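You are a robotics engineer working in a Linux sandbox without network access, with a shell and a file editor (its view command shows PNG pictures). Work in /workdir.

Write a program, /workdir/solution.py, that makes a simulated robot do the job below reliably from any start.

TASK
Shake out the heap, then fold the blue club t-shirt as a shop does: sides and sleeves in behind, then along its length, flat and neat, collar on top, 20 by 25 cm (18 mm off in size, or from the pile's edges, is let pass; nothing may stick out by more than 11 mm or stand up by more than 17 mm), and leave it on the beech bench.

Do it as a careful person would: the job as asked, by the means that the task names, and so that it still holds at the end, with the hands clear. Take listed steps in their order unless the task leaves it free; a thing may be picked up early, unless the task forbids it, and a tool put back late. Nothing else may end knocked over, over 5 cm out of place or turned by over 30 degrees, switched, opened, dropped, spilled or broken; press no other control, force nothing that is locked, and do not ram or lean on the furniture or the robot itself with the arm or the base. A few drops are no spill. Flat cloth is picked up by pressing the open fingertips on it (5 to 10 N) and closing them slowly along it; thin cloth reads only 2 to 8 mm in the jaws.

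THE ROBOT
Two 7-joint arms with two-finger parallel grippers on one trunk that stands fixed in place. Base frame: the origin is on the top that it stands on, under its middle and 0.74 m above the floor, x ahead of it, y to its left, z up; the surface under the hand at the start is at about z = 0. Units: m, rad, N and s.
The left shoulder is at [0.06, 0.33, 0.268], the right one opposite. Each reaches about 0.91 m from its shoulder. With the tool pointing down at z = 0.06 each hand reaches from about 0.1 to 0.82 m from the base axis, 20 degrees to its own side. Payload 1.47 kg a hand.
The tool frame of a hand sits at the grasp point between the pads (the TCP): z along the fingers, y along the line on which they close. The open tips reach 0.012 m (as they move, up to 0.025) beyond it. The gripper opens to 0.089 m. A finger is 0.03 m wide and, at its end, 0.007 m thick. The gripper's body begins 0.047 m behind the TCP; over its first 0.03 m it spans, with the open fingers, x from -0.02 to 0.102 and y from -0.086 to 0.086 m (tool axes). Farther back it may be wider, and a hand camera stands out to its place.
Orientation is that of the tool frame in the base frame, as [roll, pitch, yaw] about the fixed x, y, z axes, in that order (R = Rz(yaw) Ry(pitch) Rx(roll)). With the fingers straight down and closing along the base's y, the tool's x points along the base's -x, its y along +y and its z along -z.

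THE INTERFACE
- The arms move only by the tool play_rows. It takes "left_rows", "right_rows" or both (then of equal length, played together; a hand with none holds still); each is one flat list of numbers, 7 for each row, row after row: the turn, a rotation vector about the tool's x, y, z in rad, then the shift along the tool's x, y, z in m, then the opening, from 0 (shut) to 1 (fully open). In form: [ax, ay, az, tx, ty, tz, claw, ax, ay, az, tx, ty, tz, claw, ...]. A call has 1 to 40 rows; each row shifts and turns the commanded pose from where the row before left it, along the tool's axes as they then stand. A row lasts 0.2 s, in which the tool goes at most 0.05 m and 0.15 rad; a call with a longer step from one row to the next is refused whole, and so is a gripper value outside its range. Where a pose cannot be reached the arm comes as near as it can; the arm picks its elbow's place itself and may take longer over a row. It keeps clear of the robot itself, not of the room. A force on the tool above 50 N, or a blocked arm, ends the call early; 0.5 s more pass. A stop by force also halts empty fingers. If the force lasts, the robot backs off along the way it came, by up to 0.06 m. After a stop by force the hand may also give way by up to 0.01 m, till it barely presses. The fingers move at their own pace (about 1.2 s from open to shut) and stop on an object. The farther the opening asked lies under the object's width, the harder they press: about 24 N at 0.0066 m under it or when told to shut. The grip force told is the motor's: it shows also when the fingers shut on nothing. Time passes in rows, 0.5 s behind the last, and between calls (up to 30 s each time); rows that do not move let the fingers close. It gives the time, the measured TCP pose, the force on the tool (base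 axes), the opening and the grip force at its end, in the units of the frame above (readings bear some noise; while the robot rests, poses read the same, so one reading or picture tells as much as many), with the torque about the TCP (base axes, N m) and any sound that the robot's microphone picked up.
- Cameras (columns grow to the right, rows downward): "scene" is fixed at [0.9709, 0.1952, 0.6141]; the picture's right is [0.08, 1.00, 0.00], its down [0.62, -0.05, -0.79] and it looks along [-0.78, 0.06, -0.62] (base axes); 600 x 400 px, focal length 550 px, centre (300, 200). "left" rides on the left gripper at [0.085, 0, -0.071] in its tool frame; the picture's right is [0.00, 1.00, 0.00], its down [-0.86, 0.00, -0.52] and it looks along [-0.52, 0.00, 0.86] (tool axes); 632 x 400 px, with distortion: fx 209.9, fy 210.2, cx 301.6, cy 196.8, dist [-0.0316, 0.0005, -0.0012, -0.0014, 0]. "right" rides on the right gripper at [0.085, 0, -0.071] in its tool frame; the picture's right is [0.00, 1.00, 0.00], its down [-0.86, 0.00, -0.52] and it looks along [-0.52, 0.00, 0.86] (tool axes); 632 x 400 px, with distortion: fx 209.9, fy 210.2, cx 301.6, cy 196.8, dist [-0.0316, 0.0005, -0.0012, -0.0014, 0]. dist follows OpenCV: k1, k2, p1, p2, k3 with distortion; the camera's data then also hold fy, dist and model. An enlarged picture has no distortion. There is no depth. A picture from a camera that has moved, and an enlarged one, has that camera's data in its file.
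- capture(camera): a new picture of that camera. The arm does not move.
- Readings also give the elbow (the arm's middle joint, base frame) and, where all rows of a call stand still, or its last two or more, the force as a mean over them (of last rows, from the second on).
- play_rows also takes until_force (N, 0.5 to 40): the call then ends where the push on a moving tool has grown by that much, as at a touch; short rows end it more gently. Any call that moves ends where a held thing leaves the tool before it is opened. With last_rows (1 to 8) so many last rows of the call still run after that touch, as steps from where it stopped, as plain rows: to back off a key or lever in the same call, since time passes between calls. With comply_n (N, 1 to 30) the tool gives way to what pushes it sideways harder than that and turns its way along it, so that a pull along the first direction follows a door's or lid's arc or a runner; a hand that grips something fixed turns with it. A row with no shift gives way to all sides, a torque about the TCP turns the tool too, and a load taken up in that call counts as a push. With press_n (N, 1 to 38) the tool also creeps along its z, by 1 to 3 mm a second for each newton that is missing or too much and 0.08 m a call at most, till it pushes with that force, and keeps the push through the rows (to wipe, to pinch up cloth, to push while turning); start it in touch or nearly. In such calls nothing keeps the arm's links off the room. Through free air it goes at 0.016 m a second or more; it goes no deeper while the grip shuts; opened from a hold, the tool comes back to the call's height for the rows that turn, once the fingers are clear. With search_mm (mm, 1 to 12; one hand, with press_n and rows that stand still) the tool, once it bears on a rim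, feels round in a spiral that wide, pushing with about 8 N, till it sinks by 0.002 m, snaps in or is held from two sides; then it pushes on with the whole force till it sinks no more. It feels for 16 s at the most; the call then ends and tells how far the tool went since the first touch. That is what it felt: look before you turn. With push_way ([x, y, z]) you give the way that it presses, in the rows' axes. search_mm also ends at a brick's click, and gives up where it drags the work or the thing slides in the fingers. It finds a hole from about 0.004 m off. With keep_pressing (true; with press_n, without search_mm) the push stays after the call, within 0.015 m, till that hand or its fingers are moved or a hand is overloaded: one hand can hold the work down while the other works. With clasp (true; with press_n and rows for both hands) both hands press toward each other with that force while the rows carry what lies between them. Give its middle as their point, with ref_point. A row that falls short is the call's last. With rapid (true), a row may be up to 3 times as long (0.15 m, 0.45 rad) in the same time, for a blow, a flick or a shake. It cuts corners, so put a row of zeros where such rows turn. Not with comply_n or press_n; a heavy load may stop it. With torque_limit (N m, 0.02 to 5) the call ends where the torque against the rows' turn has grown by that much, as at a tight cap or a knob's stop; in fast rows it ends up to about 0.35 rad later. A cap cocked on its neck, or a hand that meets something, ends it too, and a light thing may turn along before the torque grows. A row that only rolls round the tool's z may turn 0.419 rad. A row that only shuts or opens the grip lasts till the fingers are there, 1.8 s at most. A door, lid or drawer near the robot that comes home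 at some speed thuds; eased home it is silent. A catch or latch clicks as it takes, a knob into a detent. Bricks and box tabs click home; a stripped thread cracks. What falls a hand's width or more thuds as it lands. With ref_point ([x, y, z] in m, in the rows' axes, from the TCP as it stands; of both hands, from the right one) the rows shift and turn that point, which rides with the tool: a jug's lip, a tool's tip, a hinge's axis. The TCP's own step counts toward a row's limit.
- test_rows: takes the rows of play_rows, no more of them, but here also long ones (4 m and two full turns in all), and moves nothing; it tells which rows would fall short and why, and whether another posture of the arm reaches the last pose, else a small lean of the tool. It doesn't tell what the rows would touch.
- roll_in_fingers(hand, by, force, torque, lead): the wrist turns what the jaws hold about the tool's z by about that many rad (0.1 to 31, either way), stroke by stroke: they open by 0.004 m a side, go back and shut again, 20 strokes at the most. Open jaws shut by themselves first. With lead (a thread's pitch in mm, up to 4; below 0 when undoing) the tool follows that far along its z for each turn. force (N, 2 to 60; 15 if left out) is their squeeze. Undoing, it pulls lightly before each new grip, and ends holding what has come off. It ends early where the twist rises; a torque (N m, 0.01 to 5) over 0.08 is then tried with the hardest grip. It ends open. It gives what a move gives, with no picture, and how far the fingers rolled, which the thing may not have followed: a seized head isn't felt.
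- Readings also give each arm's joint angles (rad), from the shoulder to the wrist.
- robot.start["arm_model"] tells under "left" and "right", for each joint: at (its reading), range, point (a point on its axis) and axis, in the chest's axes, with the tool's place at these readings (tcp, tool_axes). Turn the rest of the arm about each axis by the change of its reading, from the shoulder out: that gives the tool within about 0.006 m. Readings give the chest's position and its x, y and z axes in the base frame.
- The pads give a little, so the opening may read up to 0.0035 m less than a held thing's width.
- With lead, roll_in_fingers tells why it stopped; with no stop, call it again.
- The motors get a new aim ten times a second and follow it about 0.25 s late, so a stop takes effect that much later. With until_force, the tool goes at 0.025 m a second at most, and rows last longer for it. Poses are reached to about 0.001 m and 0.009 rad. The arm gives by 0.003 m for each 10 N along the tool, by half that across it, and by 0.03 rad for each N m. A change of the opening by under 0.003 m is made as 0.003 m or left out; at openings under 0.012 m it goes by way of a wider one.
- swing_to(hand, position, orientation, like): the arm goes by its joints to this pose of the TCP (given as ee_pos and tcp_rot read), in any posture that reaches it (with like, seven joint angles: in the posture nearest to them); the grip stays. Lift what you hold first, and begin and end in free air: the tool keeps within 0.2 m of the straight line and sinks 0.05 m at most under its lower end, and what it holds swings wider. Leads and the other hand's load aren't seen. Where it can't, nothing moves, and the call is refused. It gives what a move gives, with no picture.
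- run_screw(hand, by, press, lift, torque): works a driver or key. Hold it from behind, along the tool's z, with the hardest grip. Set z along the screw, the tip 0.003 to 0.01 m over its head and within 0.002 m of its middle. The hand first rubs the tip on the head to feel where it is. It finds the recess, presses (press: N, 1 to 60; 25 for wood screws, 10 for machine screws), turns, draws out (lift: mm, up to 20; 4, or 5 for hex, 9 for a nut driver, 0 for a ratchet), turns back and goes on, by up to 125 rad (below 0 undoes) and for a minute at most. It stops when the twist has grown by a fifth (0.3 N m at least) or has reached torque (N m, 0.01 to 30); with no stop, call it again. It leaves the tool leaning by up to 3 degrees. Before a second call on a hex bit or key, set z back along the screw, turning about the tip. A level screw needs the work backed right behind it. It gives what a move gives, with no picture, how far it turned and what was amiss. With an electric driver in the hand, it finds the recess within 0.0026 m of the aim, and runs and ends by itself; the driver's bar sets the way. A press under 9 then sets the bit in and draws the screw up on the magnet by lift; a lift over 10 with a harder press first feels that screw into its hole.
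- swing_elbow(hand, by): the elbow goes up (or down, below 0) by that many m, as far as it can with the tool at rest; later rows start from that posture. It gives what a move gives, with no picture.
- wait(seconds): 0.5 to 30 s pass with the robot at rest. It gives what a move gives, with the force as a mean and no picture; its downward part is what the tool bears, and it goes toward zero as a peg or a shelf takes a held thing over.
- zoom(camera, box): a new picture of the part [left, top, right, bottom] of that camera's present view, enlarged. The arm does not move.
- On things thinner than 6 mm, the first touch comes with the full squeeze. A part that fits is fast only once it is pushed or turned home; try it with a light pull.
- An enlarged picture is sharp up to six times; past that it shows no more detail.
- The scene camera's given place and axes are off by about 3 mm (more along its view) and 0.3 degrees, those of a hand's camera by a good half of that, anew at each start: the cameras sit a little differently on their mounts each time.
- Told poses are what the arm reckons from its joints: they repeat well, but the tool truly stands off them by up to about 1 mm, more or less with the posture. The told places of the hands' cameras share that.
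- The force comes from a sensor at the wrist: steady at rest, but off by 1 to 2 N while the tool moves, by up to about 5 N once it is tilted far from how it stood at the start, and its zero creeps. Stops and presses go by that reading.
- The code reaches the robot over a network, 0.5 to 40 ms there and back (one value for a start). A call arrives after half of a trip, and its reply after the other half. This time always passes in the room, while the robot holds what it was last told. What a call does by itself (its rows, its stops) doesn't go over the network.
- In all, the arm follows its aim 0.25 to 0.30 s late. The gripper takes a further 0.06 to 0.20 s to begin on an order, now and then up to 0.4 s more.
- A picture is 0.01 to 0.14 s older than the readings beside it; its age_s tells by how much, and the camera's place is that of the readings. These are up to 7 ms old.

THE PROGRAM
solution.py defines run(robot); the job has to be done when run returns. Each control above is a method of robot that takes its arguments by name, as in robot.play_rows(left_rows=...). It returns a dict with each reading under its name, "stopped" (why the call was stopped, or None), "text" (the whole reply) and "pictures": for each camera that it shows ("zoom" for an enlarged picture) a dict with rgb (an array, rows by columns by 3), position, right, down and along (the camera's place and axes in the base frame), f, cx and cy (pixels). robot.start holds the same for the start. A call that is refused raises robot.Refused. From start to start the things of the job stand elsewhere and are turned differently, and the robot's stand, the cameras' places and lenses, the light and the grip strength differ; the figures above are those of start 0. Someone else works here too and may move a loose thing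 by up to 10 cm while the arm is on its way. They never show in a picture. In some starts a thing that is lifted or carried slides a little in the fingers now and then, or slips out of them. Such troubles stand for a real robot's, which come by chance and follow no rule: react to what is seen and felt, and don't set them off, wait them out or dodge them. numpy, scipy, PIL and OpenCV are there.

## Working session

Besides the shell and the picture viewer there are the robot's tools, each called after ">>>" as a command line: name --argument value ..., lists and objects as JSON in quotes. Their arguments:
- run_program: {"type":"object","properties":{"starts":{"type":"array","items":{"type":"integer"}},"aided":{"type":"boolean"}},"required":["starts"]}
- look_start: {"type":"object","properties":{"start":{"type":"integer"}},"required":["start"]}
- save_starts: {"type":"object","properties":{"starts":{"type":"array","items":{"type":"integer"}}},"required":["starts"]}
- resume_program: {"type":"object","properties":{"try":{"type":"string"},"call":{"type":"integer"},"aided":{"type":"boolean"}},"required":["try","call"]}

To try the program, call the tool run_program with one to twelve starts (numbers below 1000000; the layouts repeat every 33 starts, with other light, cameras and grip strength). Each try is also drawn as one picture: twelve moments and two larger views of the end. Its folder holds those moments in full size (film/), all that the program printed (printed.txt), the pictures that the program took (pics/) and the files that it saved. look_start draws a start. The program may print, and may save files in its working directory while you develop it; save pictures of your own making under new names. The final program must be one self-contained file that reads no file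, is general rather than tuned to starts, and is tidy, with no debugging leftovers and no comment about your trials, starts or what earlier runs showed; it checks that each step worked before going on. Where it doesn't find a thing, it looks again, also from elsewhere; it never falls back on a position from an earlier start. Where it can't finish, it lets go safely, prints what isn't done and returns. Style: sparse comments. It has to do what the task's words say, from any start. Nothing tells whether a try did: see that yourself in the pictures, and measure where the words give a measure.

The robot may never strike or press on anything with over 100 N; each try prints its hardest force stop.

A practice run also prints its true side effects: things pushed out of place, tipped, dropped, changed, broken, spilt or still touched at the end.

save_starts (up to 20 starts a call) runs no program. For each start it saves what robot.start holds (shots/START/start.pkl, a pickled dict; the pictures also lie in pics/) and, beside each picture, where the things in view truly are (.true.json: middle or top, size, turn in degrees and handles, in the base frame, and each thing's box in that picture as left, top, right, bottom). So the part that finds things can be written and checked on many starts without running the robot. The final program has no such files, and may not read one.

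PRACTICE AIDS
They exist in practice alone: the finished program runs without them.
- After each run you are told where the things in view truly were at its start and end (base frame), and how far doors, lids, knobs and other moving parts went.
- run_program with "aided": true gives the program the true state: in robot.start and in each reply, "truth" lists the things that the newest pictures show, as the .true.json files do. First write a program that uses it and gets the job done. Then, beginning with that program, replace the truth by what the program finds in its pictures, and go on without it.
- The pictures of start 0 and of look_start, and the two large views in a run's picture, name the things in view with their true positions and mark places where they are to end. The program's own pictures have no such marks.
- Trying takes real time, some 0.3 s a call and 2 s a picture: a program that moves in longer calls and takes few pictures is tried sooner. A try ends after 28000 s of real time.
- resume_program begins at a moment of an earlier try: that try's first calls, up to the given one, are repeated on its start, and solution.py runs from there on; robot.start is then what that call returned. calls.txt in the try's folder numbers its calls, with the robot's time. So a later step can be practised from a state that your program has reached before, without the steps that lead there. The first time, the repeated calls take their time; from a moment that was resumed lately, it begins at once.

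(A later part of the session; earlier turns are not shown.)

```bash
cd /workdir && cat src/d_ops.py
```

```text
PRESS = 7
EMPTY = 0.0007       # jaws narrower than this hold nothing
# Poses of the left hand from which the bench is viewed; the right hand mirrors them.
SURVEYS = np.array([[pose((0.3, 0.15), 0.48, 0, (0.28, 0), 1), pose((0.42, 0.27), 0.48, 0, (0.45, 0), 1),
                     pose((0.28, 0.59), 0.46, 0.5, (0.1, 0.15), 1)],
                    [pose((0.36, 0.42), 0.48, 0.3, (0.4, 0.2), 1), pose((0.32, 0.2), 0.48, 0, (0, 0), 1),
                     pose((0.45, 0.15), 0.42, -0.4, (0.5, -0.2), 1)]])


def resting(hand, turn=0.25):
    return pose(SHOULDER[hand] + 0.36 * way(turn * SIDE[hand]), 0.33, turn * SIDE[hand], claw=1)


def part(ways, index):
    return {h: w[index] for h, w in ways.items()}


class Handler:
    """Looks at the shirt, picks it up and puts it down."""

    def __init__(self, robot):
        self.arms = Arms(robot)
        self.bench, self.spot, self.held, self.barred = None, None, [], set()

    def survey(self):
        """Maps the bench and finds the shirt on it, from further places if need be."""
        pics = []
        for views in SURVEYS:
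            for p in views:
                self.go({h: p * [1, s, 1, s, 1, s, 1] for h, s in SIDE.items()})
                pics += [self.arms.picture(h) for h in HANDS]
            try:
                self.bench = Bench(pics, self.bench)
            except Trouble:
                continue
            self.spot = self.bench.grid.points()[self.bench.shirt].mean(0)
            return
        raise Stuck("the shirt is not to be seen on the bench")

    def view(self, hand):
        out = self.spot - SHOULDER[hand]
        xy = SHOULDER[hand] + unit(out) * np.clip(norm(out) - 0.03, 0.34, 0.52)
        if norm(xy) < 0.24:
            xy = np.array([np.sqrt(0.24 ** 2 - xy[1] ** 2), xy[1]])
        sight = self.spot - xy - 0.06 * unit(out)
        lean = 0.3 * unit(out) + unit(sight) * np.arctan2(norm(sight), 0.63)
        self.go({other(hand): resting(other(hand)), hand: pose(xy, 0.51, heading(out), lean, 1)})
        return self.arms.picture(hand)

    def go(self, goals):
        travel = self.arms.travel
        return travel(goals) or travel({h: resting(h) for h in HANDS}) and travel(goals)

    def look(self):
        """Views the whole shirt from above with one hand, the other standing aside."""
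        arms, grid = self.arms, Grid(*WORLD, 0.004)
        if self.spot is None:
            self.survey()
        for _ in range(3):
            hand = min(HANDS, key=lambda h: abs(norm(self.spot - SHOULDER[h]) - 0.47))
            whole, self.spot = self.view(hand), None
            found = Shape.find(whole, grid)
            xy, near = grid.points()[found], morph(found, cv2.MORPH_DILATE, 3)
            self.spot = (xy.min(0) + xy.max(0)) / 2
            cut = near & (sample(past_fingers(whole), grid.pixels(whole)) == 0)
            if cut.sum() < 8:
                break
            note("  cut off", cut.sum())  # dev
            self.spot += 0.05 * unit(grid.points()[cut].mean(0) - self.spot)
        pixels = grid.pixels(whole)[near]
        low, size, tile = pixels.min(0), np.ptp(pixels, axis=0), np.array([142, 90])
        count = np.ceil((size - 6) / (tile - 6)).astype(int)
        tiles = []
        for index in np.ndindex(*count):
            corner = low + size / 2 - tile / 2 + (index - (count - 1) / 2) * (tile - 6)
            corner = np.clip(corner, 0, np.array(whole["rgb"].shape[1::-1]) - tile)
            if ((pixels > corner + 3) & (pixels < corner + tile - 3)).all(1).any():
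                tiles.append(arms.zoom(hand, [*corner, *(corner + tile)]))
        shape = Shape(whole, tiles)
        self.looks = getattr(self, "looks", 0) + 1  # dev
        pickle.dump((whole, tiles, getattr(arms, "truth", None)), open(f"look{self.looks:02d}.pkl", "wb"))  # dev
        note("LOOK", self.looks, arms.state["clock"], hand, "area", shape.area, [{k: v for k, v in t.items() if k in ("lies_open", "top_z", "own_corners", "neck") or k == "centre" and "tub" in t["name"]} for t in getattr(arms, "truth", [])])  # dev
        if self.bench.tub_moved([whole, arms.picture(other(hand))]):
            self.survey()
        return shape

    def inspect(self, up):
        """Measures the pile from two places side by side close over it, or else from the usual view."""
        arms, rim = self.arms, np.c_[self.spot + 0.18 * way(np.arange(12) * np.pi / 6), np.full(12, 0.02)]
        for hand in sorted(HANDS, key=lambda h: abs(norm(self.spot - SHOULDER[h]) - 0.55)):
            out = unit(self.spot - SHOULDER[hand])
            xy = SHOULDER[hand] + out * np.clip(norm(self.spot - SHOULDER[hand]) - 0.05, 0.3, 0.68)
            first, second = (pose(xy + s * SIDE[hand] * perp(out), 0.3, heading(out), 0.3 * out, 1) for s in (0.06, -0.06))
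            if (knock(self.bench, np.array([first, second])).any()
                    or not self.go({other(hand): resting(other(hand), 0.9), hand: first}) or not arms.can({hand: [second]})):
                continue
            whole = arms.picture(hand)
            pair = [arms.zoom(hand, framing(whole, rim))]
            arms.move({hand: [second]})
            pair.append(arms.zoom(hand, framing(arms.picture(hand), rim)))
            self.piles = getattr(self, "piles", 0) + 1  # dev
            pickle.dump((whole, pair, up, getattr(arms, "truth", None)), open(f"pile{self.piles:02d}.pkl", "wb"))  # dev
            note("INSPECT", self.piles, arms.state["clock"], hand, [(t["top_z"], norm(np.diff(np.array(t["corners"])[:3, :2], axis=0)).round(3).tolist(), t["corners"], t["own_corners"], t["neck"]) for t in getattr(arms, "truth", []) if "neck" in t])  # dev
            return Pile(Shape(whole, pair, 0.012), up, pair)
        return Pile(self.look(), up)

    def poise(self, ways):
        """Takes the hands over their first poses; gives the ways as the arms can go them from there, or None."""
        for turned in turn_wrists(self.bench, ways)[:2]:
            goals = {h: resting(h, 0.9) for h in HANDS if h not in turned} | hovers(self.bench, part(turned, 0))
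            key = np.round([*goals.values(), *part(turned, -1).values()], 2).tobytes()
            if key in self.barred:
                continue
            self.barred.add(key)
            if self.go(goals) and self.arms.can({h: [lifted(w[0], w[0][2] + 0.04), *w] for h, w in turned.items()}):
                self.barred.remove(key)
                return turned

    def pinch(self, poses, grips):
        arms = self.arms
        arms.move({h: [lifted(p, p[2] + 0.04), p] for h, p in poses.items()})
        count = 1 + int(max(norm(g.shift) for g in grips.values()) / 0.0072)
        paths = {}
        for hand, grip in grips.items():
            p = arms.pose(hand)
            paths[hand] = [p] * 4 + [pose(p[:2] + t * grip.shift, p[2], p[3], p[4:6], (1 - t) * p[6])
                                     for t in np.linspace(0, 1, count + 1)[1:]]
        arms.play(paths, press_n=PRESS)
        self.check_hold(grips)

    def check_hold(self, hands):
        if min(self.arms.gap(h) for h in hands) < EMPTY:
            raise Trouble("the fingers are empty")

    def withdraw(self, ways):
        """Goes the last of their ways with the fingers empty, and from there up into free air."""
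        ways = {h: [*w, lifted(w[-1], w[-1][2] + 0.06)] for h, w in ways.items()}
        clear = hovers(self.bench, part(ways, -1))
        try:
            self.arms.move({h: [*w, clear[h]] for h, w in ways.items()})
        except Trouble:
            if any(self.arms.pose(h)[2] < CLEAR_Z - 0.04 for h in ways):
                raise

    def release(self, hands, wipe=np.zeros(2), claw=OPEN):
        """Opens the fingers, drawing them along wipe so that the pinched ridge lies down, and lifts them clear."""
        ways = {}
        for hand in hands:
            p = self.arms.pose(hand)
            z = max(p[2], 0.025 * norm(p[4:6]) + 0.006)
            ways[hand] = [pose(p[:2] + t * wipe, z, p[3], p[4:6], claw) for t in ((0.1, 0.3, 0.65, 1) if wipe.any() else (0,))]
            ways[hand].append(lifted(ways[hand][-1], z + 0.015))
        self.withdraw(ways)

    def shake(self, ways, count):
        paths = self.arms.paths(ways, 0.08, 0.3)
        for path in paths.values():
            top = path[-1]
            low = lifted(top, top[2] - 0.09)
            path += [top] + [low, low, top, top] * count
        self.arms.play(paths, rapid=True)

    @staticmethod
    def cone_way(hand, start, place):
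        yaw = heading(place.trail) + np.pi * round((start[3] - heading(place.trail)) / np.pi)
        shaken = placed(place, 0, 0.35)
        toward = shaken - start[:2]
        points = [start, airborne(hand, start[:2] + unit(toward) * min(0.1, norm(toward)), max(start[2], 0.25), start[3]),
                  airborne(hand, shaken, CONE + 0.04, yaw)]
        return points + [airborne(hand, placed(place, 0, behind), z, yaw) for behind, z in CONE_PATH]

    def lay_cone(self, hand, points):
        self.shake({hand: points[1:3]}, 2)
        self.check_hold([hand])
        self.arms.move({hand: points[3:]}, 0.06)
        self.release([hand])
        self.spot, self.held = (points[3][:2] + points[-1][:2]) / 2, [points[-1][:2]]

    def cone(self, hold, place):
        """Lifts the shirt by one point, shakes it out and trails it along the bench; False if out of reach."""
        (hand, start), = pinch_poses(self.bench, hold.grips)[0].items()
        ways = self.poise({hand: self.cone_way(hand, start, place)})
        if ways:
            self.pinch(part(ways, 0), hold.grips)
            self.lay_cone(hand, ways[hand])
        return bool(ways)

    @staticmethod
    def carry_ways(hold, place, starts, width):
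        """The hands' ways from their pinches: up, over to where the cloth is shaken, and down along the hold's path."""
        top, turn = hold.path[0][1], wrap(heading(place.across) - heading(hold.line))
        middle, shaken = (starts["left"][:2] + starts["right"][:2]) / 2, placed(place, 0, top / 2)
        steps = [(middle + share * (shaken - middle), z, share) for share, z in ((0.05, top / 2), (0.45, top + 0.02), (1, top + 0.04))]
        steps += [(placed(place, 0, behind), z, 1) for behind, z in hold.path]
        ways = {h: [p] for h, p in starts.items()}
        for (centre, z, share), hand in itertools.product(steps, HANDS):
            xy = centre + SIDE[hand] * width / 2 * way(heading(hold.line) + turn * share)
            p = airborne(hand, xy, z, starts[hand][3] + turn * share)
            ways[hand].append(lifted(p, max(z, 0.005 + 0.025 * norm(p[4:6]))))
        return ways

    def carry(self, hold, place):
        """Lifts the shirt by two points, shakes it out and lays it down at the place; False if out of reach."""
        arms, starts = self.arms, pinch_poses(self.bench, hold.grips)[0]
        span = hold.span if hold.taut else norm(starts["left"][:2] - starts["right"][:2]) + 0.003
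        reached = self.poise(self.carry_ways(hold, place, starts, span))
        if not reached:
            return False

        def spanning(width):
            ways = self.carry_ways(hold, place, starts, width)
            return {h: [np.r_[p[:3], q[3], p[4:]] for p, q in zip(ways[h], reached[h])] for h in HANDS}

        self.pinch(part(reached, 0), hold.grips)
        width = min(span, norm(hold.line)) - 0.015 if hold.taut else span
        arms.move(part(spanning(width), slice(1, 4)), 0.08 if hold.taut else 0.045)
        if hold.taut:
            apart = place.across * (span + 0.07 - width) / 2
            arms.move({h: [arms.pose(h) + np.r_[SIDE[h] * apart, np.zeros(5)]] for h in HANDS}, 0.005, until_force=2.5)
            width = norm(arms.pose("left")[:2] - arms.pose("right")[:2]) - 0.016
            note("  taut", hold.span, norm(hold.line), width + 0.016)  # dev
        ways = spanning(width)
        self.shake(part(ways, slice(3, 4)), hold.shakes)
        self.check_hold(HANDS)
        arms.picture("scene")  # dev
        arms.move({h: [w[4], *w[4:]] for h, w in ways.items()}, 0.045 if hold.taut else 0.035)
        if not hold.taut: [arms.picture(c) for c in ("scene", "left", "right")]  # dev
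        self.release(HANDS, -hold.wipe * place.trail)
        self.spot, self.held = placed(place, 0, hold.path[0][1] / 2), [w[-1][:2] for w in ways.values()]
        return True

    def flip(self, fold, plan):
        """Carries an edge over its fold and strokes it flat; False if out of reach."""
        arms, ways = self.arms, self.poise(plan.ways)
        if not ways:
            return False
        self.pinch(part(ways, 0), plan.grips)
        [arms.picture(c) for c in ("left", "right")]  # dev
        ways = {h: [lifted(p, claw=0) for p in w[1:]] for h, w in ways.items()}
        if fold.kind == "half":
            arms.move(part(ways, slice(3)), 0.025)
            self.check_hold(HANDS)
            arms.picture("scene")  # dev
            seen = [xy for xy in (hem_middle(arms.picture(h), fold.hem, fold.toward) for h in HANDS) if xy is not None]
            hem = np.mean(seen or [fold.hem], 0)
            ways = {h: [fold.following(p, hem) for p in w[3:]] for h, w in ways.items()}
        arms.move(part(ways, slice(-1)), 0.025)
        [arms.picture(c) for c in ("scene", "left", "right")]  # dev
        ahead = np.r_[0.006 * fold.toward, 0, 0, 0, 0, LOOSE]
        strokes = {h: np.linspace(*w[-2:], 4) + ahead for h, w in ways.items()}
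        arms.move(part(strokes, slice(1)))
        self.withdraw(part(strokes, slice(1, None)))
        self.spot, self.held = self.spot + (0.03 if fold.kind == "half" else 0.08) * fold.toward, []
        return True

    def pat(self, pile):
        """Presses the pile flat with the fingertips of one hand; False if out of reach."""
        plans = []
        for hand, (ridge, dislike) in itertools.product(HANDS, ((pile.up, 0), (pile.right, 0.01))):
            poses, cost = upright(self.bench, {hand: (pile.humps(), 0.006, ridge)})
            plans.append((cost.mean() + dislike, hand, poses[hand]))
        for _, hand, poses in sorted(plans, key=lambda plan: plan[0]):
            points = []
            for p in poses:
                p = lifted(p, p[2] + 0.012 * norm(p[4:6]), OPEN)
                points += [lifted(p, 0.06), lifted(p, 0.02), p, p, lifted(p, 0.06)]
            ways = self.poise({hand: points})
            if ways:
                note("PAT", hand, poses[:, :2])  # dev
                self.withdraw(ways)
                return True
        return False

    def drag_tub(self, hand, first, last):
        arms = self.arms
        arms.move({hand: [lifted(first, 0.11)]})
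        if arms.move({hand: [first]}, 0.01, until_force=5):
            raise Trouble("the tub's wall is not between the fingers")
        arms.play({hand: [lifted(first, claw=0)]})
        self.check_hold([hand])
        self.bench.tub_home = self.bench.tub_home or self.bench.tub
        arms.move({hand: [last]}, 0.025)
        self.release([hand], claw=0.6)

    def slide_tub(self, worth):
        """Slides the tub by its wall to the free place that is worth most, and maps the bench anew."""
        goals, plans = self.bench.tub_places(), []
        for cost, hand, first, last in plan_tub(self.bench, goals) if len(goals) else ():
            cost = cost - worth(goals)
            plans.append((cost.min(), hand, [lifted(first, claw=0.6), last[cost.argmin()]]))
        try:
            for cost, hand, points in sorted(plans, key=lambda plan: plan[0])[:8]:
                note("  slide", cost, hand, *points)  # dev
                ways = self.poise({hand: points})
                if ways and abs(ways[hand][1][3] - ways[hand][0][3]) < 0.05:
                    if not self.bench.tub_moved([self.arms.picture(h) for h in HANDS]):
                        self.drag_tub(hand, *ways[hand])
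                    break
        except (Trouble, self.arms.robot.Refused) as trouble:
            note("TROUBLE", str(trouble))  # dev
            self.recover()
        self.survey()

    def recover(self):
        """Puts down whatever is still held, and takes the hands clear."""
        arms = self.arms
        holding = [h for h in HANDS if arms.claw[h] < 0.1 and arms.gap(h) > EMPTY and arms.pose(h)[2] > 0.12]
        keeper = max(holding, key=arms.gap, default=None)
        try:
            self.release([h for h in HANDS if h != keeper])
            if keeper:
                arms.travel({other(keeper): resting(other(keeper), 0.9)})
                for place in plan_cone(self.bench, keeper, HANDS):
                    points = self.cone_way(keeper, arms.pose(keeper), place)
                    if knock(self.bench, np.array(points[1:])).max() < 0.01 and arms.can({keeper: points[1:]}):
                        return self.lay_cone(keeper, points)
                arms.move({keeper: [airborne(keeper, WORK_SPOT, z, arms.pose(keeper)[3]) for z in (0.45, 0.12)]})
                self.release([keeper])
        except (Trouble, arms.robot.Refused) as trouble:
            note("recover:", str(trouble))  # dev
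            arms.open_hands()
```

```bash
cd /workdir && cat src/e_main.py src/b_tee.py
```

```text
CRAMPED = 0.06       # cost of the best folding site beyond which the tub is in the way
MOST_MOVES = 60
ONE_FOLDING = 12     # moves that starting afresh may take


class Folder(Handler):
    """Decides from each look what to do next."""

    def __init__(self, robot):
        super().__init__(robot)
        self.sites, self.tee, self.done, self.failed, self.slides = None, None, [None], [], 0

    def survey(self):
        super().survey()
        self.sites = None

    def make_room(self):
        """Finds where the folds can be made, sliding the tub aside if there is no such place."""
        while self.sites is None:
            self.sites = fold_sites(self.bench)
            bench = self.bench
            home = bench.tub_home or bench.tub
            if min(self.sites.values()) > CRAMPED and bench.tub and norm(bench.tub[0] - home[0]) < 0.04 and self.slides < 3:
                self.slides += 1
                self.slide_tub(lambda xy: dot(xy, unit(home[0] - WORK_SPOT)))

    def restore_tub(self):
        """Slides the tub back if it was moved; tells whether it is in its place."""
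        home = self.bench and self.bench.tub_home
        if not home:
            return True
        self.survey()
        for _ in range(4):
            if self.bench.tub is None:
                self.survey()
            elif norm(self.bench.tub[0] - home[0]) > 0.025:
                self.slide_tub(lambda xy: -10 * norm(xy - home[0]))
        return bool(self.bench.tub) and norm(self.bench.tub[0] - home[0]) < 0.045

    def repeats(self, kind):
        return len(list(itertools.takewhile(lambda k: k == kind, self.done[::-1])))

    def detour(self, site):
        """What folding at this site costs over the best one, counted in moves."""
        return 30 * (self.sites[site] - min(self.sites.values()))

    def identify(self, shape):
        """How the shirt lies, if that can be told."""
        if self.done[-1] in ("first", "second"):
            tee = self.tee.snug(shape)
            tee.rate(shape)
            note("  expected", tee.score, tee.spill, tee.front)  # dev
            if tee.spill < 0.006:
                return tee
        if self.done[-1] not in ("cone", None) and shape.area > 0.07:
            tee = recognise(shape)
            note("  tee", tee.score, tee.front, tee.printed * 1e3)  # dev
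            if tee.score > 0.6:
                return tee

    def folds(self, shape, tee):
        """The folds that the shirt is ready for."""
        if len(self.failed) >= 6:
            return
        if self.done[-1] in ("first", "second") and tee and self.repeats("second") < 3:
            yield half_fold(shape, self.tee.up) or second_side(shape, self.tee)
        if tee and tee.front:
            holds = [hold for side in (tee, tee.other_side()) for hold in first_sides(shape, side)]
            for hold in sorted(holds, key=lambda hold: self.sites[hold.site]):
                note("  first", hold.site, self.detour(hold.site), float(pinch_poses(self.bench, hold.grips)[1]))  # dev
                if self.detour(hold.site) < 1.2 and pinch_poses(self.bench, hold.grips)[1] < 0.07:
                    yield hold

    def side_holds(self, shape, tee):
        """Holds by one side, each with the number of moves that the job is then likely to take."""
        doubt = np.interp(tee.score, (0.6, 0.85), (1, 0)) * (self.done[-1] not in ("first", "second"))
        doubt += 0.7 * over(self.repeats("side"), 2)
        for side in (tee, tee.other_side()):
            for (a, hem), (b, top) in itertools.product(*side_anchors(shape, side)):
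                stale = sum(norm(grip.xy - xy) < 0.04 for grip in (hem, top) for xy in self.held) * (self.done[-1] == "side")
                risk = 2 * (1 - min(a, b)) + 0.5 * (1 - max(a, b)) + 12 * abs(hem.own[0] - top.own[0]) + 0.35 * stale
                for pair, swap in itertools.product(((hem, top), (top, hem)), (False, True)):
                    hold = SideHold(*pair, side, swap)
                    hand, turn = hold.site
                    ahead = min(self.detour((hand, turn)), 1 + self.detour((hand, -turn)), 2.5)
                    if min(a, b) > 0.25:
                        yield 4 + ahead + doubt + risk, hold

    def blind_holds(self, shape):
        """Holds by corners, the farther from where the shirt last hung the better."""
        corners, held = shape.corners, self.held
        if len(held) == 2:
            depths = [abs(dot(c.xy - held[0], perp(unit(held[0] - held[1])))) for c in corners]
        else:
            depths = [norm(c.xy - (held[0] if held else shape.middle)) for c in corners]
        ends = [min(corners, key=lambda c: norm(c.xy - xy)) for xy in held]
        for corner, depth in zip(corners, depths):
            stale = 1 - (depth / max(depths)) ** 3 * np.interp(corner.turn, (0.6, 1.5), (0.7, 1))
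            for hand in HANDS:
                yield 6.5 + stale, Cone(hand, corner_grip(corner))
            for end, s in itertools.product(ends, (1, -1)):
                span = norm(corner.xy - end.xy)
                if len(held) == 1:
                    moves = 5.3 + np.interp(span, (0.3, 0.4, 0.5), (9, 2.2, 0))
                else:
                    moves = 5.9 + np.interp(span, (0.15, 0.28, 0.38, 0.5), (9, 0, 0, 0.3)) + 20 * over(0.17, depth) + 0.4 * (self.repeats("blind") - 1)
                if moves < 8:
                    yield moves + 2 * stale, BlindHold(*(corner_grip(c) for c in (corner, end)[::s]))

    def spreads(self, shape, tee):
        """The holds that may open the shirt further, most promising first."""
        queue, laying = [], {}
        for moves, hold in [*self.blind_holds(shape), *(self.side_holds(shape, tee) if tee else ())]:
            cost = pinch_poses(self.bench, hold.grips)[1]
            tried = sum(norm(g.xy - xy) < 0.015 for g in hold.grips.values() for xy in self.failed)
            if cost < (0.25 if hold.kind == "cone" else 0.1):
                queue.append((moves + 15 * cost + 0.6 * tried + 1.5 * bool(tee and hold.kind != "side"), hold))
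        while queue:
            queue.sort(key=lambda option: option[0] + 6 * laying.get(option[1].sort, 0))
            hold = queue[0][1]
            if hold.sort in laying:
                note("  option", hold.sort, float(queue[0][0]), float(laying[hold.sort]), *[x for g in hold.grips.values() for x in (g.xy, g.own)])  # dev
                yield queue.pop(0)[1]
            else:
                laying[hold.sort] = hold.plans(self.bench)[0].cost
                note("    planned", hold.sort, float(queue[0][0]), float(laying[hold.sort]))  # dev

    def act(self, shape):
        """Makes the best move that the arms can reach."""
        tee = self.identify(shape)
        for hold in itertools.islice(itertools.chain(filter(None, self.folds(shape, tee)), self.spreads(shape, tee)), 16):
            make = self.flip if isinstance(hold, Flip) else self.cone if isinstance(hold, Cone) else self.carry
            plans = hold.plans(self.bench)[:3]
            for plan in plans:
                note("  try", hold.kind, float(plan.cost), *(plan[1:] if isinstance(plan, Place) else [x for w in plan.ways.values() for x in (w[0], w[-1])]))  # dev
                try:
                    if not make(hold, plan):
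                        continue
                except Trouble:
                    self.failed += [g.xy for g in getattr(plan, "grips", hold.grips).values()]
                    raise
                note("DID", hold.kind, self.arms.state["clock"])  # dev
                if hold.kind == "first":
                    self.tee = hold.laid(plan)
                self.done, self.failed = self.done + [hold.kind], []
                return
            if isinstance(hold, (Flip, FirstSide)):
                self.bench.shunned.append(self.tee if isinstance(hold, Flip) else hold.laid(plans[0]))
                self.sites = fold_sites(self.bench)
        raise Trouble("no part of the shirt is within reach")

    def finish(self):
        """Pats the pile flat, unless it is past mending; gives its worst measure as a share of what is let pass."""
        pile = self.inspect(-self.tee.up)
        for patted in range(3):
            self.spot = pile.middle
            if pile.off_size > 0.035 or pile.proud.max() > 0.025 or np.abs(pile.collar).max() > 0.03:
                break
            if patted and pile.rise.max() < 0.012 or not self.pat(pile):
                break
            pile = self.inspect(pile.up)
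        self.side_views()  # dev
        return pile.flaw()

    def side_views(self):  # dev
        pic = self.arms.picture("scene")  # dev
        c = np.clip(project(pic, np.r_[self.spot, 0]), (105, 70), (495, 330))  # dev
        self.arms.zoom("scene", [*(c - (105, 70)), *(c + (105, 70))])  # dev

    def work(self):
        """Spreads and folds the shirt until its pile is neat; False if it never is."""
        for moves_left in range(MOST_MOVES, 0, -1):
            try:
                if self.bench is None:
                    self.survey()
                self.make_room()
                shape = self.look()
                if self.done[-1] == "half":
                    flaw = self.finish()
                    note("GOOD" if flaw < 0.9 else "BAD", flaw)  # dev
                    if AGAIN and time.time() - T0 < LIMIT - 1500: flaw = 2  # dev
                    if flaw < 0.9 or moves_left < ONE_FOLDING:
                        return flaw < 1
                    self.done.append("rejected")
                    continue
                self.make_room()
                if self.done[-1] in ("first", "second"): self.side_views()  # dev
                if time.time() - T0 > LIMIT + 900 * (self.done[-1] in ("first", "second")): break  # dev
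                self.act(shape)
            except (Trouble, self.arms.robot.Refused) as trouble:
                note("TROUBLE", str(trouble))  # dev
                self.recover()
        return False


LIMIT, AGAIN = 4500, True  # dev
def run(robot):
    folder = Folder(robot)
    try:
        if not folder.work():
            print("Not done: the shirt is not folded neatly.")
        if not folder.restore_tub():
            print("Not done: the tub is not back in its place.")
    except Stuck as stuck:
        print(f"Not done: {stuck}.")


def resample(points, step):
    run = np.r_[0, np.cumsum(norm(np.diff(points, axis=0)))]
    return np.stack([np.interp(np.arange(0, run[-1], step), run, points[:, k]) for k in (0, 1)], 1)


def outward(ring, reach):
    return -perp(unit(np.roll(ring, -reach, 0) - np.roll(ring, reach, 0)))


def mirrored(half):
    return np.r_[half, half[::-1] * [-1, 1]]


# The shirt laid flat, as (across, up from the middle of the hem).
HEM, ARMPIT, CUFF, SLEEVE, SEAM, COLLAR, NECK = map(np.array, (
    (0.177, 0), (0.177, 0.291), (0.211, 0.279), (0.267, 0.371), (0.149, 0.451), (0.053, 0.494), (0, 0.477)))
TEE = mirrored(np.array([(0, 0), HEM, ARMPIT, CUFF, SLEEVE, SEAM, (0.066, 0.478), COLLAR, (0.027, 0.481), NECK]))
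TEE_AREA = 0.181
TEE_RING = resample(TEE, 0.006)
TEE_OUT = outward(TEE_RING, 1)
TEE_GRID = Grid((-0.6, -0.4), (0.6, 0.9), 0.004)
TEE_DEPTH = TEE_GRID.depth(cv2.fillPoly(np.zeros(TEE_GRID.shape, np.uint8), [np.rint(TEE_GRID.index(TEE)[:, ::-1]).astype(int)], 1) > 0)


def on_print(uv):
    """How near points of the front lie to its lettering and to its rings."""
    text = norm(np.maximum(np.abs(uv - [0, 0.269]) - [0.07, 0.013], 0))
    rings = np.abs(norm(np.abs(uv - [0, 0.349]) - 0.028) - 0.02)
    cross = norm(np.maximum(np.abs(uv - [0, 0.349]) - 0.03, 0))
    return np.minimum(text, cross + 0.004), rings


class Tee:
    """The flat shirt's outline put at some place and turn on what is seen."""

    def __init__(self, hem, up, right, front=False):
        self.hem, self.up, self.right, self.front = hem, up, right, front

    def other_side(self):
        return Tee(self.hem, self.up, -self.right, self.front)

    def at(self, uv):
        return self.hem + self.turned(uv)

    def turned(self, uv):
        uv = np.asarray(uv)
        return uv[..., :1] * self.right + uv[..., 1:] * self.up

    def own(self, xy):
        return (xy - self.hem) @ np.array([self.right, self.up]).T

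    def match(self, shape, part, slack):
        """For points of the outline: how well the seen outline runs along them, and where."""
        points, out = self.at(TEE_RING[part]), self.turned(TEE_OUT[part])
        ring, ring_out = shape.outline[::2], shape.out[::2]
        misfit = (norm(points[:, None] - ring) / slack) ** 2 + (1 - out @ ring_out.T) / 0.1
        i = misfit.argmin(1)
        return np.exp(-0.5 * misfit[np.arange(len(i)), i]), ring[i]

    def snug(self, shape, part=slice(None), slacks=(0.02, 0.015, 0.01, 0.01)):
        tee = self
        for slack in slacks:
            weight, seen = tee.match(shape, part, slack)
            points, out = tee.at(TEE_RING[part]), tee.turned(TEE_OUT[part])
            pivot = points.mean(0)
            rows = np.c_[out, dot(perp(points - pivot), out) / 0.1]
            step = np.linalg.solve(rows.T * weight @ rows + 0.5 * np.eye(3), rows.T * weight @ dot(seen - points, out))
            turn = step[2] / 0.1
            spin = np.array([way(turn), perp(way(turn))])
            tee = Tee(pivot + step[:2] + (tee.hem - pivot) @ spin, tee.up @ spin, tee.right @ spin, tee.front)
        return tee

    def rate(self, shape):
        self.fits = self.match(shape, slice(None), 0.01)[0]
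        self.spill = (TEE_GRID.at(TEE_DEPTH, self.own(shape.cells)) < -0.015).mean() * shape.area
        white, orange = on_print(self.own(shape.white))[0], on_print(self.own(shape.orange))[1]
        self.printed = (np.exp(-(white / 0.01) ** 2).sum() + np.exp(-(orange / 0.008) ** 2).sum()) * 0.004 ** 2
        self.front = self.printed > 0.0003
        self.score = (0.006 * (self.fits * np.where(TEE_RING[:, 1] > 0.27, 1.3, 1)).sum() - 12 * self.spill
                      + 150 * self.printed)
        return self.score


def recognise(shape):
    """The place of the flat outline that explains the picture best."""
    grid = Grid(shape.middle - 0.6, shape.middle + 0.6, 0.008)
    ring, out = shape.outline[::3], shape.out[::3]
    found = []
    for turn in np.radians(np.arange(0, 360, 5)):
        tee = Tee(np.zeros(2), way(turn), -perp(way(turn)))
        i, j = np.nonzero(out @ tee.turned(TEE_OUT).T > 0.96)
        cells = np.clip(np.rint(grid.index(ring[i] - tee.at(TEE_RING[j]))).astype(int), 0, min(grid.shape) - 1)
        votes = np.zeros(grid.shape, np.float32)
        np.add.at(votes, tuple(cells.T), 1)
        votes = cv2.GaussianBlur(votes, (0, 0), 1.2)
        peaks = np.argwhere((votes == ndimage.maximum_filter(votes, 5)) & (votes > 0.4 * votes.max()))
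        for peak in sorted(peaks, key=lambda p: -votes[tuple(p)])[:6]:
            found.append(Tee(grid.xy(peak), tee.up, tee.right))
    found = [tee.snug(shape) for tee in sorted(found, key=lambda t: -t.rate(shape))[:30]]
    return max(found, key=lambda t: t.rate(shape))
```

```bash
cd /workdir && cat src/b_see.py
```

```text
WORLD = (-0.3, -0.9), (0.95, 0.9)
TUB, TUB_Z = np.array([0.296, 0.226]), 0.085
WIDTH, LENGTH = 0.2, 0.25
LOGO_TO_COLLAR = 0.143
Corner = namedtuple("Corner", "xy out turn")


def project(pic, points):
    d = points - pic["position"]
    depth = np.maximum(d @ pic["along"], 1e-3)
    x, y = d @ pic["right"] / depth, d @ pic["down"] / depth
    if "dist" in pic:
        k1, k2, p1, p2, _ = pic["dist"]
        r2 = np.minimum(x * x + y * y, 6.0)
        k = 1 + k1 * r2 + k2 * r2 * r2
        x, y = x * k + 2 * p1 * x * y + p2 * (r2 + 2 * x * x), y * k + p1 * (r2 + 2 * y * y) + 2 * p2 * x * y
    return np.stack([pic["f"] * x + pic["cx"], pic.get("fy", pic["f"]) * y + pic["cy"]], -1)


def framing(pic, points):
    """The part of a picture, of its own proportions, that holds these points."""
    pixels, size = project(pic, points), np.array(pic["rgb"].shape[1::-1])
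    half = size / 2 * min((np.ptp(pixels, axis=0) / size).max(), 1)
    middle = np.clip((pixels.min(0) + pixels.max(0)) / 2, half, size - half)
    return np.r_[middle - half, middle + half]


class Grid:
    """Square cells on the bench's plane; rows run along x, columns along y."""

    def __init__(self, low, high, cell):
        self.low, self.cell = np.array(low, float), cell
        self.shape = tuple(np.ceil((np.array(high) - self.low) / cell).astype(int))

    def points(self):
        return self.xy(np.moveaxis(np.indices(self.shape, np.float32), 0, -1))

    def xy(self, index):
        return self.low + index * self.cell

    def index(self, xy):
        return (xy - self.low) / self.cell

    def at(self, field, xy):
        i = np.rint(self.index(xy)).astype(int)
        return field[np.clip(i[..., 0], 0, self.shape[0] - 1), np.clip(i[..., 1], 0, self.shape[1] - 1)]

    def pixels(self, pic, z=0.0):
        xy = self.points()
        return (project(pic, np.dstack([xy, np.full(self.shape, z)])) - 0.5).astype(np.float32)

    def depth(self, mask):
        """Signed distance into the mask."""
        return (ndimage.distance_transform_edt(mask) - ndimage.distance_transform_edt(~mask)) * self.cell


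def sample(image, pixels):
    return cv2.remap(image, pixels[..., 0], pixels[..., 1], cv2.INTER_LINEAR)


def disc(radius):
    return cv2.getStructuringElement(cv2.MORPH_ELLIPSE, (2 * radius + 1, 2 * radius + 1))


def morph(mask, operation, radius):
    return cv2.morphologyEx(mask.astype(np.uint8), operation, disc(radius)) > 0


def largest(mask):
    labels, count = ndimage.label(mask)
    return labels == 1 + np.argmax(np.bincount(labels.ravel())[1:]) if count else mask


def logs(rgb, blur):
    return np.log(cv2.GaussianBlur(rgb.astype(np.float32), (0, 0), blur) + 4)


def blueness(rgb, blur=0.8):
    light = logs(rgb, blur)
    return light[..., 2] - light[..., 0]


def past_fingers(pic):
    """Where a hand's camera sees past its own open gripper."""
    mask = np.ones(pic["rgb"].shape[:2], np.uint8)
    outline = [(0, 400), (0, 385), (110, 315), (195, 222), (228, 222), (235, 275), (195, 342), (412, 342),
               (370, 275), (375, 222), (408, 222), (490, 315), (632, 385), (632, 400)]
    cv2.fillPoly(mask, [np.array(outline)], 0)
    return mask


def find_tub(pics, allowed, known=None):
    """Fits the tub's bright rim round a pale inside: (match, middle, turn), and the match at the known place."""
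    grid = Grid(*WORLD, 0.004) if known is None else Grid(known[0] - 0.35, known[0] + 0.35, 0.004)
    rim, pale, count = (np.zeros(grid.shape, np.float32) for _ in range(3))
    for pic in pics:
        pixels = grid.pixels(pic, TUB_Z)
        seen = sample(past_fingers(pic), pixels) > 0
        light = logs(pic["rgb"], 0.7)[..., 2]
        ridge = np.clip(light - cv2.morphologyEx(light, cv2.MORPH_OPEN, disc(3)), 0, 0.15) / 0.15
        blue = sample(blueness(pic["rgb"], 2), pixels)
        wood = np.percentile(blue[seen], 30) if seen.any() else 0
        rim += seen * sample(ridge, pixels)
        pale += seen * (blue > wood + 0.2) * (blue < wood + 0.8)
        count += seen
    rim, pale = cv2.GaussianBlur(rim / np.maximum(count, 1), (0, 0), 0.8), pale / np.maximum(count, 1)
    offsets = (np.moveaxis(np.indices((111, 111)), 0, -1) - 55) * grid.cell
    best, stayed, possible = (-np.inf, None, None), 0, allowed(grid.points())
    for turn in np.radians(np.arange(0, 180, 2)):
        out = beyond_tub(offsets, turn)
        line, inside, round_it = np.exp(-(out / 0.003) ** 2), out < -0.04, (out > 0.01) & (out < 0.025)
        score = possible * (cv2.filter2D(rim, -1, line / line.sum() - round_it / round_it.sum())
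                            + 0.3 * cv2.filter2D(pale, -1, inside / inside.sum() - round_it / round_it.sum()))
        i = np.unravel_index(np.argmax(score), score.shape)
        if score[i] > best[0]:
            best = score[i], grid.xy(np.array(i)), turn
        if known is not None and abs(np.sin(turn - known[1])) < 0.05:
            stayed = max(stayed, score[norm(grid.points() - known[0]) < 0.01].max())
    return best, stayed


def beyond_tub(offsets, turn):
    return (np.abs(offsets @ np.array([way(turn), perp(way(turn))]).T) - TUB / 2).max(-1)


def surfaces(pic, grid, shirt):
    """Where a picture shows the bench's wood or the shirt, the floor's redder wood, and other things."""
    pixels = grid.pixels(pic)
    light = sample(logs(pic["rgb"], 1.2), pixels)
    seen = (sample(past_fingers(pic), pixels) > 0) & (light[..., 0] > np.log(30))
    rg, gb = light[..., 0] - light[..., 1], light[..., 1] - light[..., 2]
    blue, outside = seen & (rg + gb < -0.15), -grid.depth(shirt)
    ring = seen & (outside > 0.02) & (outside < 0.12) & (gb > 0.15)
    if ring.sum() < 100:
        return np.zeros((3, *grid.shape), bool)
    ring &= gb > 0.7 * np.percentile(gb[ring], 80)
    tint = gb - np.median(gb[ring])
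    red = rg - 0.5 * gb
    red = cv2.GaussianBlur(red - np.median(red[ring]), (0, 0), 1.2)
    wood = seen & (tint > -0.13) & (tint < 0.2) & (red < 0.04) & (red > -0.08)
    floor = seen & (tint > -0.1) & (tint < 0.3) & (red >= 0.04) & (red < 0.25)
    return np.array([wood | blue, morph(floor, cv2.MORPH_OPEN, 2), seen & ~wood & ~floor & ~blue])


def blue_cells(pic, grid):
    pixels = grid.pixels(pic, 0.004)
    return (sample(blueness(pic["rgb"]), pixels) > 0.15) & (sample(past_fingers(pic), pixels) > 0)


class Bench:
    """A map of the bench: where cloth may lie, and what the hands must keep off."""

    def __init__(self, pics, earlier=None):
        grid = self.grid = Grid(*WORLD, 0.005)
        xy = grid.points()
        self.shirt = largest(morph(sum(blue_cells(pic, grid) for pic in pics) >= 2, cv2.MORPH_OPEN, 1))
        if self.shirt.sum() * grid.cell ** 2 < 0.006:
            raise Trouble("the shirt is not in view")
        votes = np.array([surfaces(pic, grid, self.shirt) for pic in pics])
        hull = cv2.convexHull(np.argwhere(self.open_top(votes))[:, ::-1].astype(np.int32))
        self.top = earlier.top if earlier else cv2.fillConvexPoly(np.zeros(grid.shape, np.uint8), hull, 1) > 0
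        self.top_field, self.shunned = grid.depth(self.top), earlier.shunned if earlier else []
        (match, *place), _ = find_tub(pics, self.holds_tub)
        note("TUB", match, place[0], np.degrees(place[1]))  # dev
        self.tub, self.tub_home = place if match > 0.17 else None, earlier and earlier.tub_home
        self.body = (norm(xy) < 0.06) | (norm(xy - SHOULDER["left"]) < 0.07) | (norm(xy - SHOULDER["right"]) < 0.07)
        taken = self.body.copy()
        if self.tub:
            taken |= beyond_tub(xy - place[0], place[1]) < 0.004
            for vote, pic in zip(votes, pics):
                ray = (pic["position"][:2] - xy) / pic["position"][2]
                vote &= np.min([beyond_tub(xy + z * ray - place[0], place[1]) for z in (0, TUB_Z / 2, TUB_Z)], 0) > 0.006
        free = self.open_top(votes)
        void = morph(~free & votes[:, :2].any((0, 1)), cv2.MORPH_OPEN, 7)
        self.free, self.solid = free & self.top & ~taken, morph(~free & ~void, cv2.MORPH_OPEN, 2) | taken
        self.wall_field = grid.depth(~morph(self.solid & ~self.top, cv2.MORPH_OPEN, 8))
        self.room_field, self.air_field = grid.depth(self.free), grid.depth(~self.solid)

    def open_top(self, votes):
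        wood, floor, other = votes.sum(0)
        free = morph((2 * wood > other) & (wood > floor), cv2.MORPH_CLOSE, 2) | self.shirt
        labels, _ = ndimage.label(morph(free, cv2.MORPH_OPEN, 5))
        return labels == 1 + np.bincount(labels[self.shirt], minlength=2)[1:].argmax()

    def holds_tub(self, xy):
        return self.grid.at(self.top_field, xy) > 0.08

    def tub_places(self):
        """Where the tub could be slid to in a straight line without meeting anything."""
        middle, turn = self.tub
        xy = self.grid.points()
        clear = (self.free | (beyond_tub(xy - middle, turn) < 0.08)) & self.top & ~self.shirt & ~self.body
        offsets = (np.moveaxis(np.indices((91, 91)), 0, -1) - 45) * self.grid.cell
        fits = cv2.erode(clear.astype(np.uint8), (beyond_tub(offsets, turn) < 0.005).astype(np.uint8), borderValue=0) > 0
        places = xy[::3, ::3][fits[::3, ::3]]
        fits |= norm(xy - middle) < 0.04
        return places[self.grid.at(fits, middle + np.linspace(0, 1, 20)[:, None, None] * (places - middle)).all(0)]

    def tub_moved(self, pics):
        if self.tub is None:
            return False
        (match, middle, _), stayed = find_tub(pics, lambda xy: norm(xy - self.tub[0]) < 0.13, self.tub)
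        note("  tub check", match, stayed, middle - self.tub[0])  # dev
        return match > 0.2 and stayed < 0.65 * match

    def room(self, xy):
        return self.grid.at(self.room_field, xy)

    def air(self, xy):
        return self.grid.at(self.air_field, xy)

    def wall(self, xy):
        return self.grid.at(self.wall_field, xy)


def hem_middle(pic, hem, toward):
    """The middle of the folded strip's end, sought near hem; None if that does not show."""
    along, across = np.arange(-0.11, 0.07, 0.001), np.arange(-0.16, 0.16, 0.001)
    xy = hem + along[:, None, None] * toward + col(across) * perp(toward)
    pixels = project(pic, np.dstack([xy, np.full(xy.shape[:2], 0.005)])) - 0.5
    cloth = largest(sample(blueness(pic["rgb"]), pixels.astype(np.float32)) > 0.15)
    end = int(np.percentile(cloth[:, np.abs(across) < 0.06].sum(0), 30))
    if not 45 < end < len(along) - 5:
        return None
    sides = across[cloth[end - 40:end - 10].mean(0) > 0.5]
    note("  hem", along[end], sides[[0, -1]] if len(sides) else None)  # dev
    if 170 < len(sides) < 250:
        return hem + along[end] * toward + sides.mean() * perp(toward)


class Shape:
    """The shirt as seen from above: its mask, and its outline anticlockwise in steps of STEP."""
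    STEP = 0.002

    def __init__(self, whole, tiles, z=0.004):
        coarse = Grid(*WORLD, 0.004)
        xy = coarse.points()[self.find(whole, coarse)]
        grid = self.grid = Grid(xy.min(0) - 0.03, xy.max(0) + 0.03, 0.0005)
        total = sample(whole["rgb"], grid.pixels(whole, z)).astype(np.float32) * 1e-3
        weight = np.full(grid.shape, 1e-3, np.float32)
        for tile in tiles:
            pixels = grid.pixels(tile, z)
            rows, cols = tile["rgb"].shape[:2]
            inside = np.minimum(np.minimum(pixels[..., 0], cols - 1 - pixels[..., 0]),
                                np.minimum(pixels[..., 1], rows - 1 - pixels[..., 1]))
            share = np.clip((inside - 2) / 20, 0, 1)
            total += sample(tile["rgb"], pixels) * share[..., None]
            weight += share
        self.rgb = total / weight[..., None]
        self.blue = blueness(self.rgb, 1.5)
        level = np.percentile(self.blue, 90) * 0.5 + np.percentile(self.blue, 10) * 0.5
        mask = largest(morph(morph(self.blue > level, cv2.MORPH_OPEN, 2), cv2.MORPH_CLOSE, 8))
        self.mask = ndimage.binary_fill_holes(mask)
        self.area = self.mask.sum() * grid.cell ** 2
        self.middle = grid.xy(np.array(ndimage.center_of_mass(self.mask)))
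        self.depth_field = grid.depth(self.mask)
        ring = cv2.findContours(self.mask.astype(np.uint8), cv2.RETR_EXTERNAL, cv2.CHAIN_APPROX_NONE)[0][0]
        ring = ndimage.gaussian_filter1d(grid.xy(ring[:, 0, ::-1]), 3, axis=0, mode="wrap")
        if dot(perp(ring), np.roll(ring, -1, 0)).sum() < 0:
            ring = ring[::-1]
        self.outline = resample(ring, self.STEP)
        self.out = outward(self.outline, 3)
        self.corners = self.find_corners()
        xy, inside = grid.points()[::8, ::8], self.depth_field[::8, ::8] > 0.004
        light = logs(self.rgb, 1.5)
        tint = light[::8, ::8] - np.median(light[self.mask], 0)
        self.cells = xy[::2, ::2][inside[::2, ::2]]
        self.orange = xy[inside & (tint[..., 0] > 0.35) & (tint[..., 2] < 0.02)]
        self.white = xy[inside & (tint[..., 0] > 0.5) & (tint[..., 2] > 0.1)]

    @staticmethod
    def find(pic, grid):
        mask = largest(morph(blue_cells(pic, grid), cv2.MORPH_OPEN, 1))
        if mask.sum() * grid.cell ** 2 < 0.006:
            raise Trouble("the shirt is not in view")
        return mask

    def depth(self, xy):
        return self.grid.at(self.depth_field, xy)

    def find_corners(self, reach=0.03, least=0.6):
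        k = int(reach / self.STEP)
        before = unit(self.outline - np.roll(self.outline, k, 0))
        after = unit(np.roll(self.outline, -k, 0) - self.outline)
        turn = wrap(heading(after) - heading(before))
        peaks = np.flatnonzero((turn >= min(least, turn.max())) & (turn == ndimage.maximum_filter1d(turn, k + 1, mode="wrap")))
        return [Corner(self.outline[i], unit(before[i] - after[i]), turn[i]) for i in peaks]


class Box:
    """The rectangle that a folded shirt fills, with up toward the collar, and how neatly it does."""

    def __init__(self, shape, up):
        turn = heading(up)
        for slack in (0.6, 0.2, 0.1):
            off = wrap(4 * (heading(shape.out) - turn)) / 4
            turn += np.average(off, weights=np.exp(-(off / slack) ** 2))
        self.up, self.right = way(turn), -perp(way(turn))
        own, out = (v @ np.array([self.right, self.up]).T for v in (shape.outline, shape.out))
        edges = [s * own[s * out[:, k] > min(0.8, 0.9 * (s * out[:, k]).max()), k] for k in (0, 1) for s in (-1, 1)]
        left, right, low, high = (np.percentile(e, 60) for e in edges)
        self.size = np.array([left + right, low + high])
        self.middle = (right - left) / 2 * self.right + (high - low) / 2 * self.up
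        self.outline = own - [(right - left) / 2, (high - low) / 2]
        self.proud = np.r_[-self.outline.min(0), self.outline.max(0)] - np.tile(self.size / 2, 2)
        self.filled = shape.area / self.size.prod()

    def at(self, u, v):
        return self.middle + u * self.right + v * self.up


def relief(pair, grid):
    """The height of each cell, found by matching the cloth's grain in two views; nan where they do not match."""
    def mean(field, blur=4):
        return cv2.GaussianBlur(field, (0, 0), blur)

    grains = [light - mean(light, 6) for light in (logs(pic["rgb"], 1).sum(-1) for pic in pair)]
    levels, match = np.arange(0, 0.08, 0.001), []
    for z in levels:
        a, b = (sample(grain, grid.pixels(pic, z)) for grain, pic in zip(grains, pair))
        match.append(mean(np.clip(a * b / np.sqrt(mean(a * a) * mean(b * b) + 1e-12), -2, 2)))
    return np.where(np.max(match, 0) > 0.35, levels[np.argmax(match, 0)], np.nan)


class Pile(Box):
    """The folded shirt: how far its collar is from the middle of its top edge, and how far each part stands up."""

    def __init__(self, shape, up, pair=None):
        super().__init__(shape, up)
        axes = np.array([self.right, self.up]).T
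        logo = (shape.orange - self.middle) @ axes
        self.collar = np.full(2, np.inf)
        if len(logo) > 20:
            self.collar = np.percentile(logo, (3, 97), axis=0).mean(0) + [0, LOGO_TO_COLLAR - self.size[1] / 2]
        grid = Grid(self.middle - 0.17, self.middle + 0.17, 0.001)
        inside = shape.depth(grid.points()) > 0.008
        z = relief(pair, grid) if pair else np.zeros(grid.shape)
        known = inside & np.isfinite(z)
        self.height = np.median(z[known]) if known.any() else 0
        rise = cv2.medianBlur(np.where(known, np.clip(1000 * (z - self.height), 0, 255), 0).astype(np.uint8), 9) / 1000
        self.cells, self.rise = (grid.points()[inside] - self.middle) @ axes, rise[inside]
        self.off_size = np.abs(self.size - [WIDTH, LENGTH]).max()
        note("PILE size", self.size, "proud", self.proud, "filled", self.filled, "collar", self.collar, "height", self.height, self.rise.max(), "known", known.sum() / inside.sum())  # dev

    def flaw(self):
        """The worst of its measures, as a share of what is let pass."""
        return max(self.off_size / 0.018, self.proud.max() / 0.011, self.rise.max() / 0.017, np.abs(self.collar).max() / 0.018)

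    def humps(self):
        """Where to pat: wherever it stands up, and then along the fold."""
        fold = [(u, 0.015 - self.size[1] / 2) for u in (-0.062, 0, 0.062)]
        spots, rise = [], np.where(self.cells[:, 1] > 0.04 - self.size[1] / 2, self.rise, 0)
        while len(spots) < 3 and rise.max() > 0.005:
            spots.append(np.clip(self.cells[rise.argmax()], [0.035, 0.015] - self.size / 2, self.size / 2 - [0.035, 0.015]))
            rise[norm(self.cells - self.cells[rise.argmax()]) < 0.045] = 0
        return np.array([self.at(*uv) for uv in sorted(spots, key=lambda uv: -uv[1]) + fold])
```

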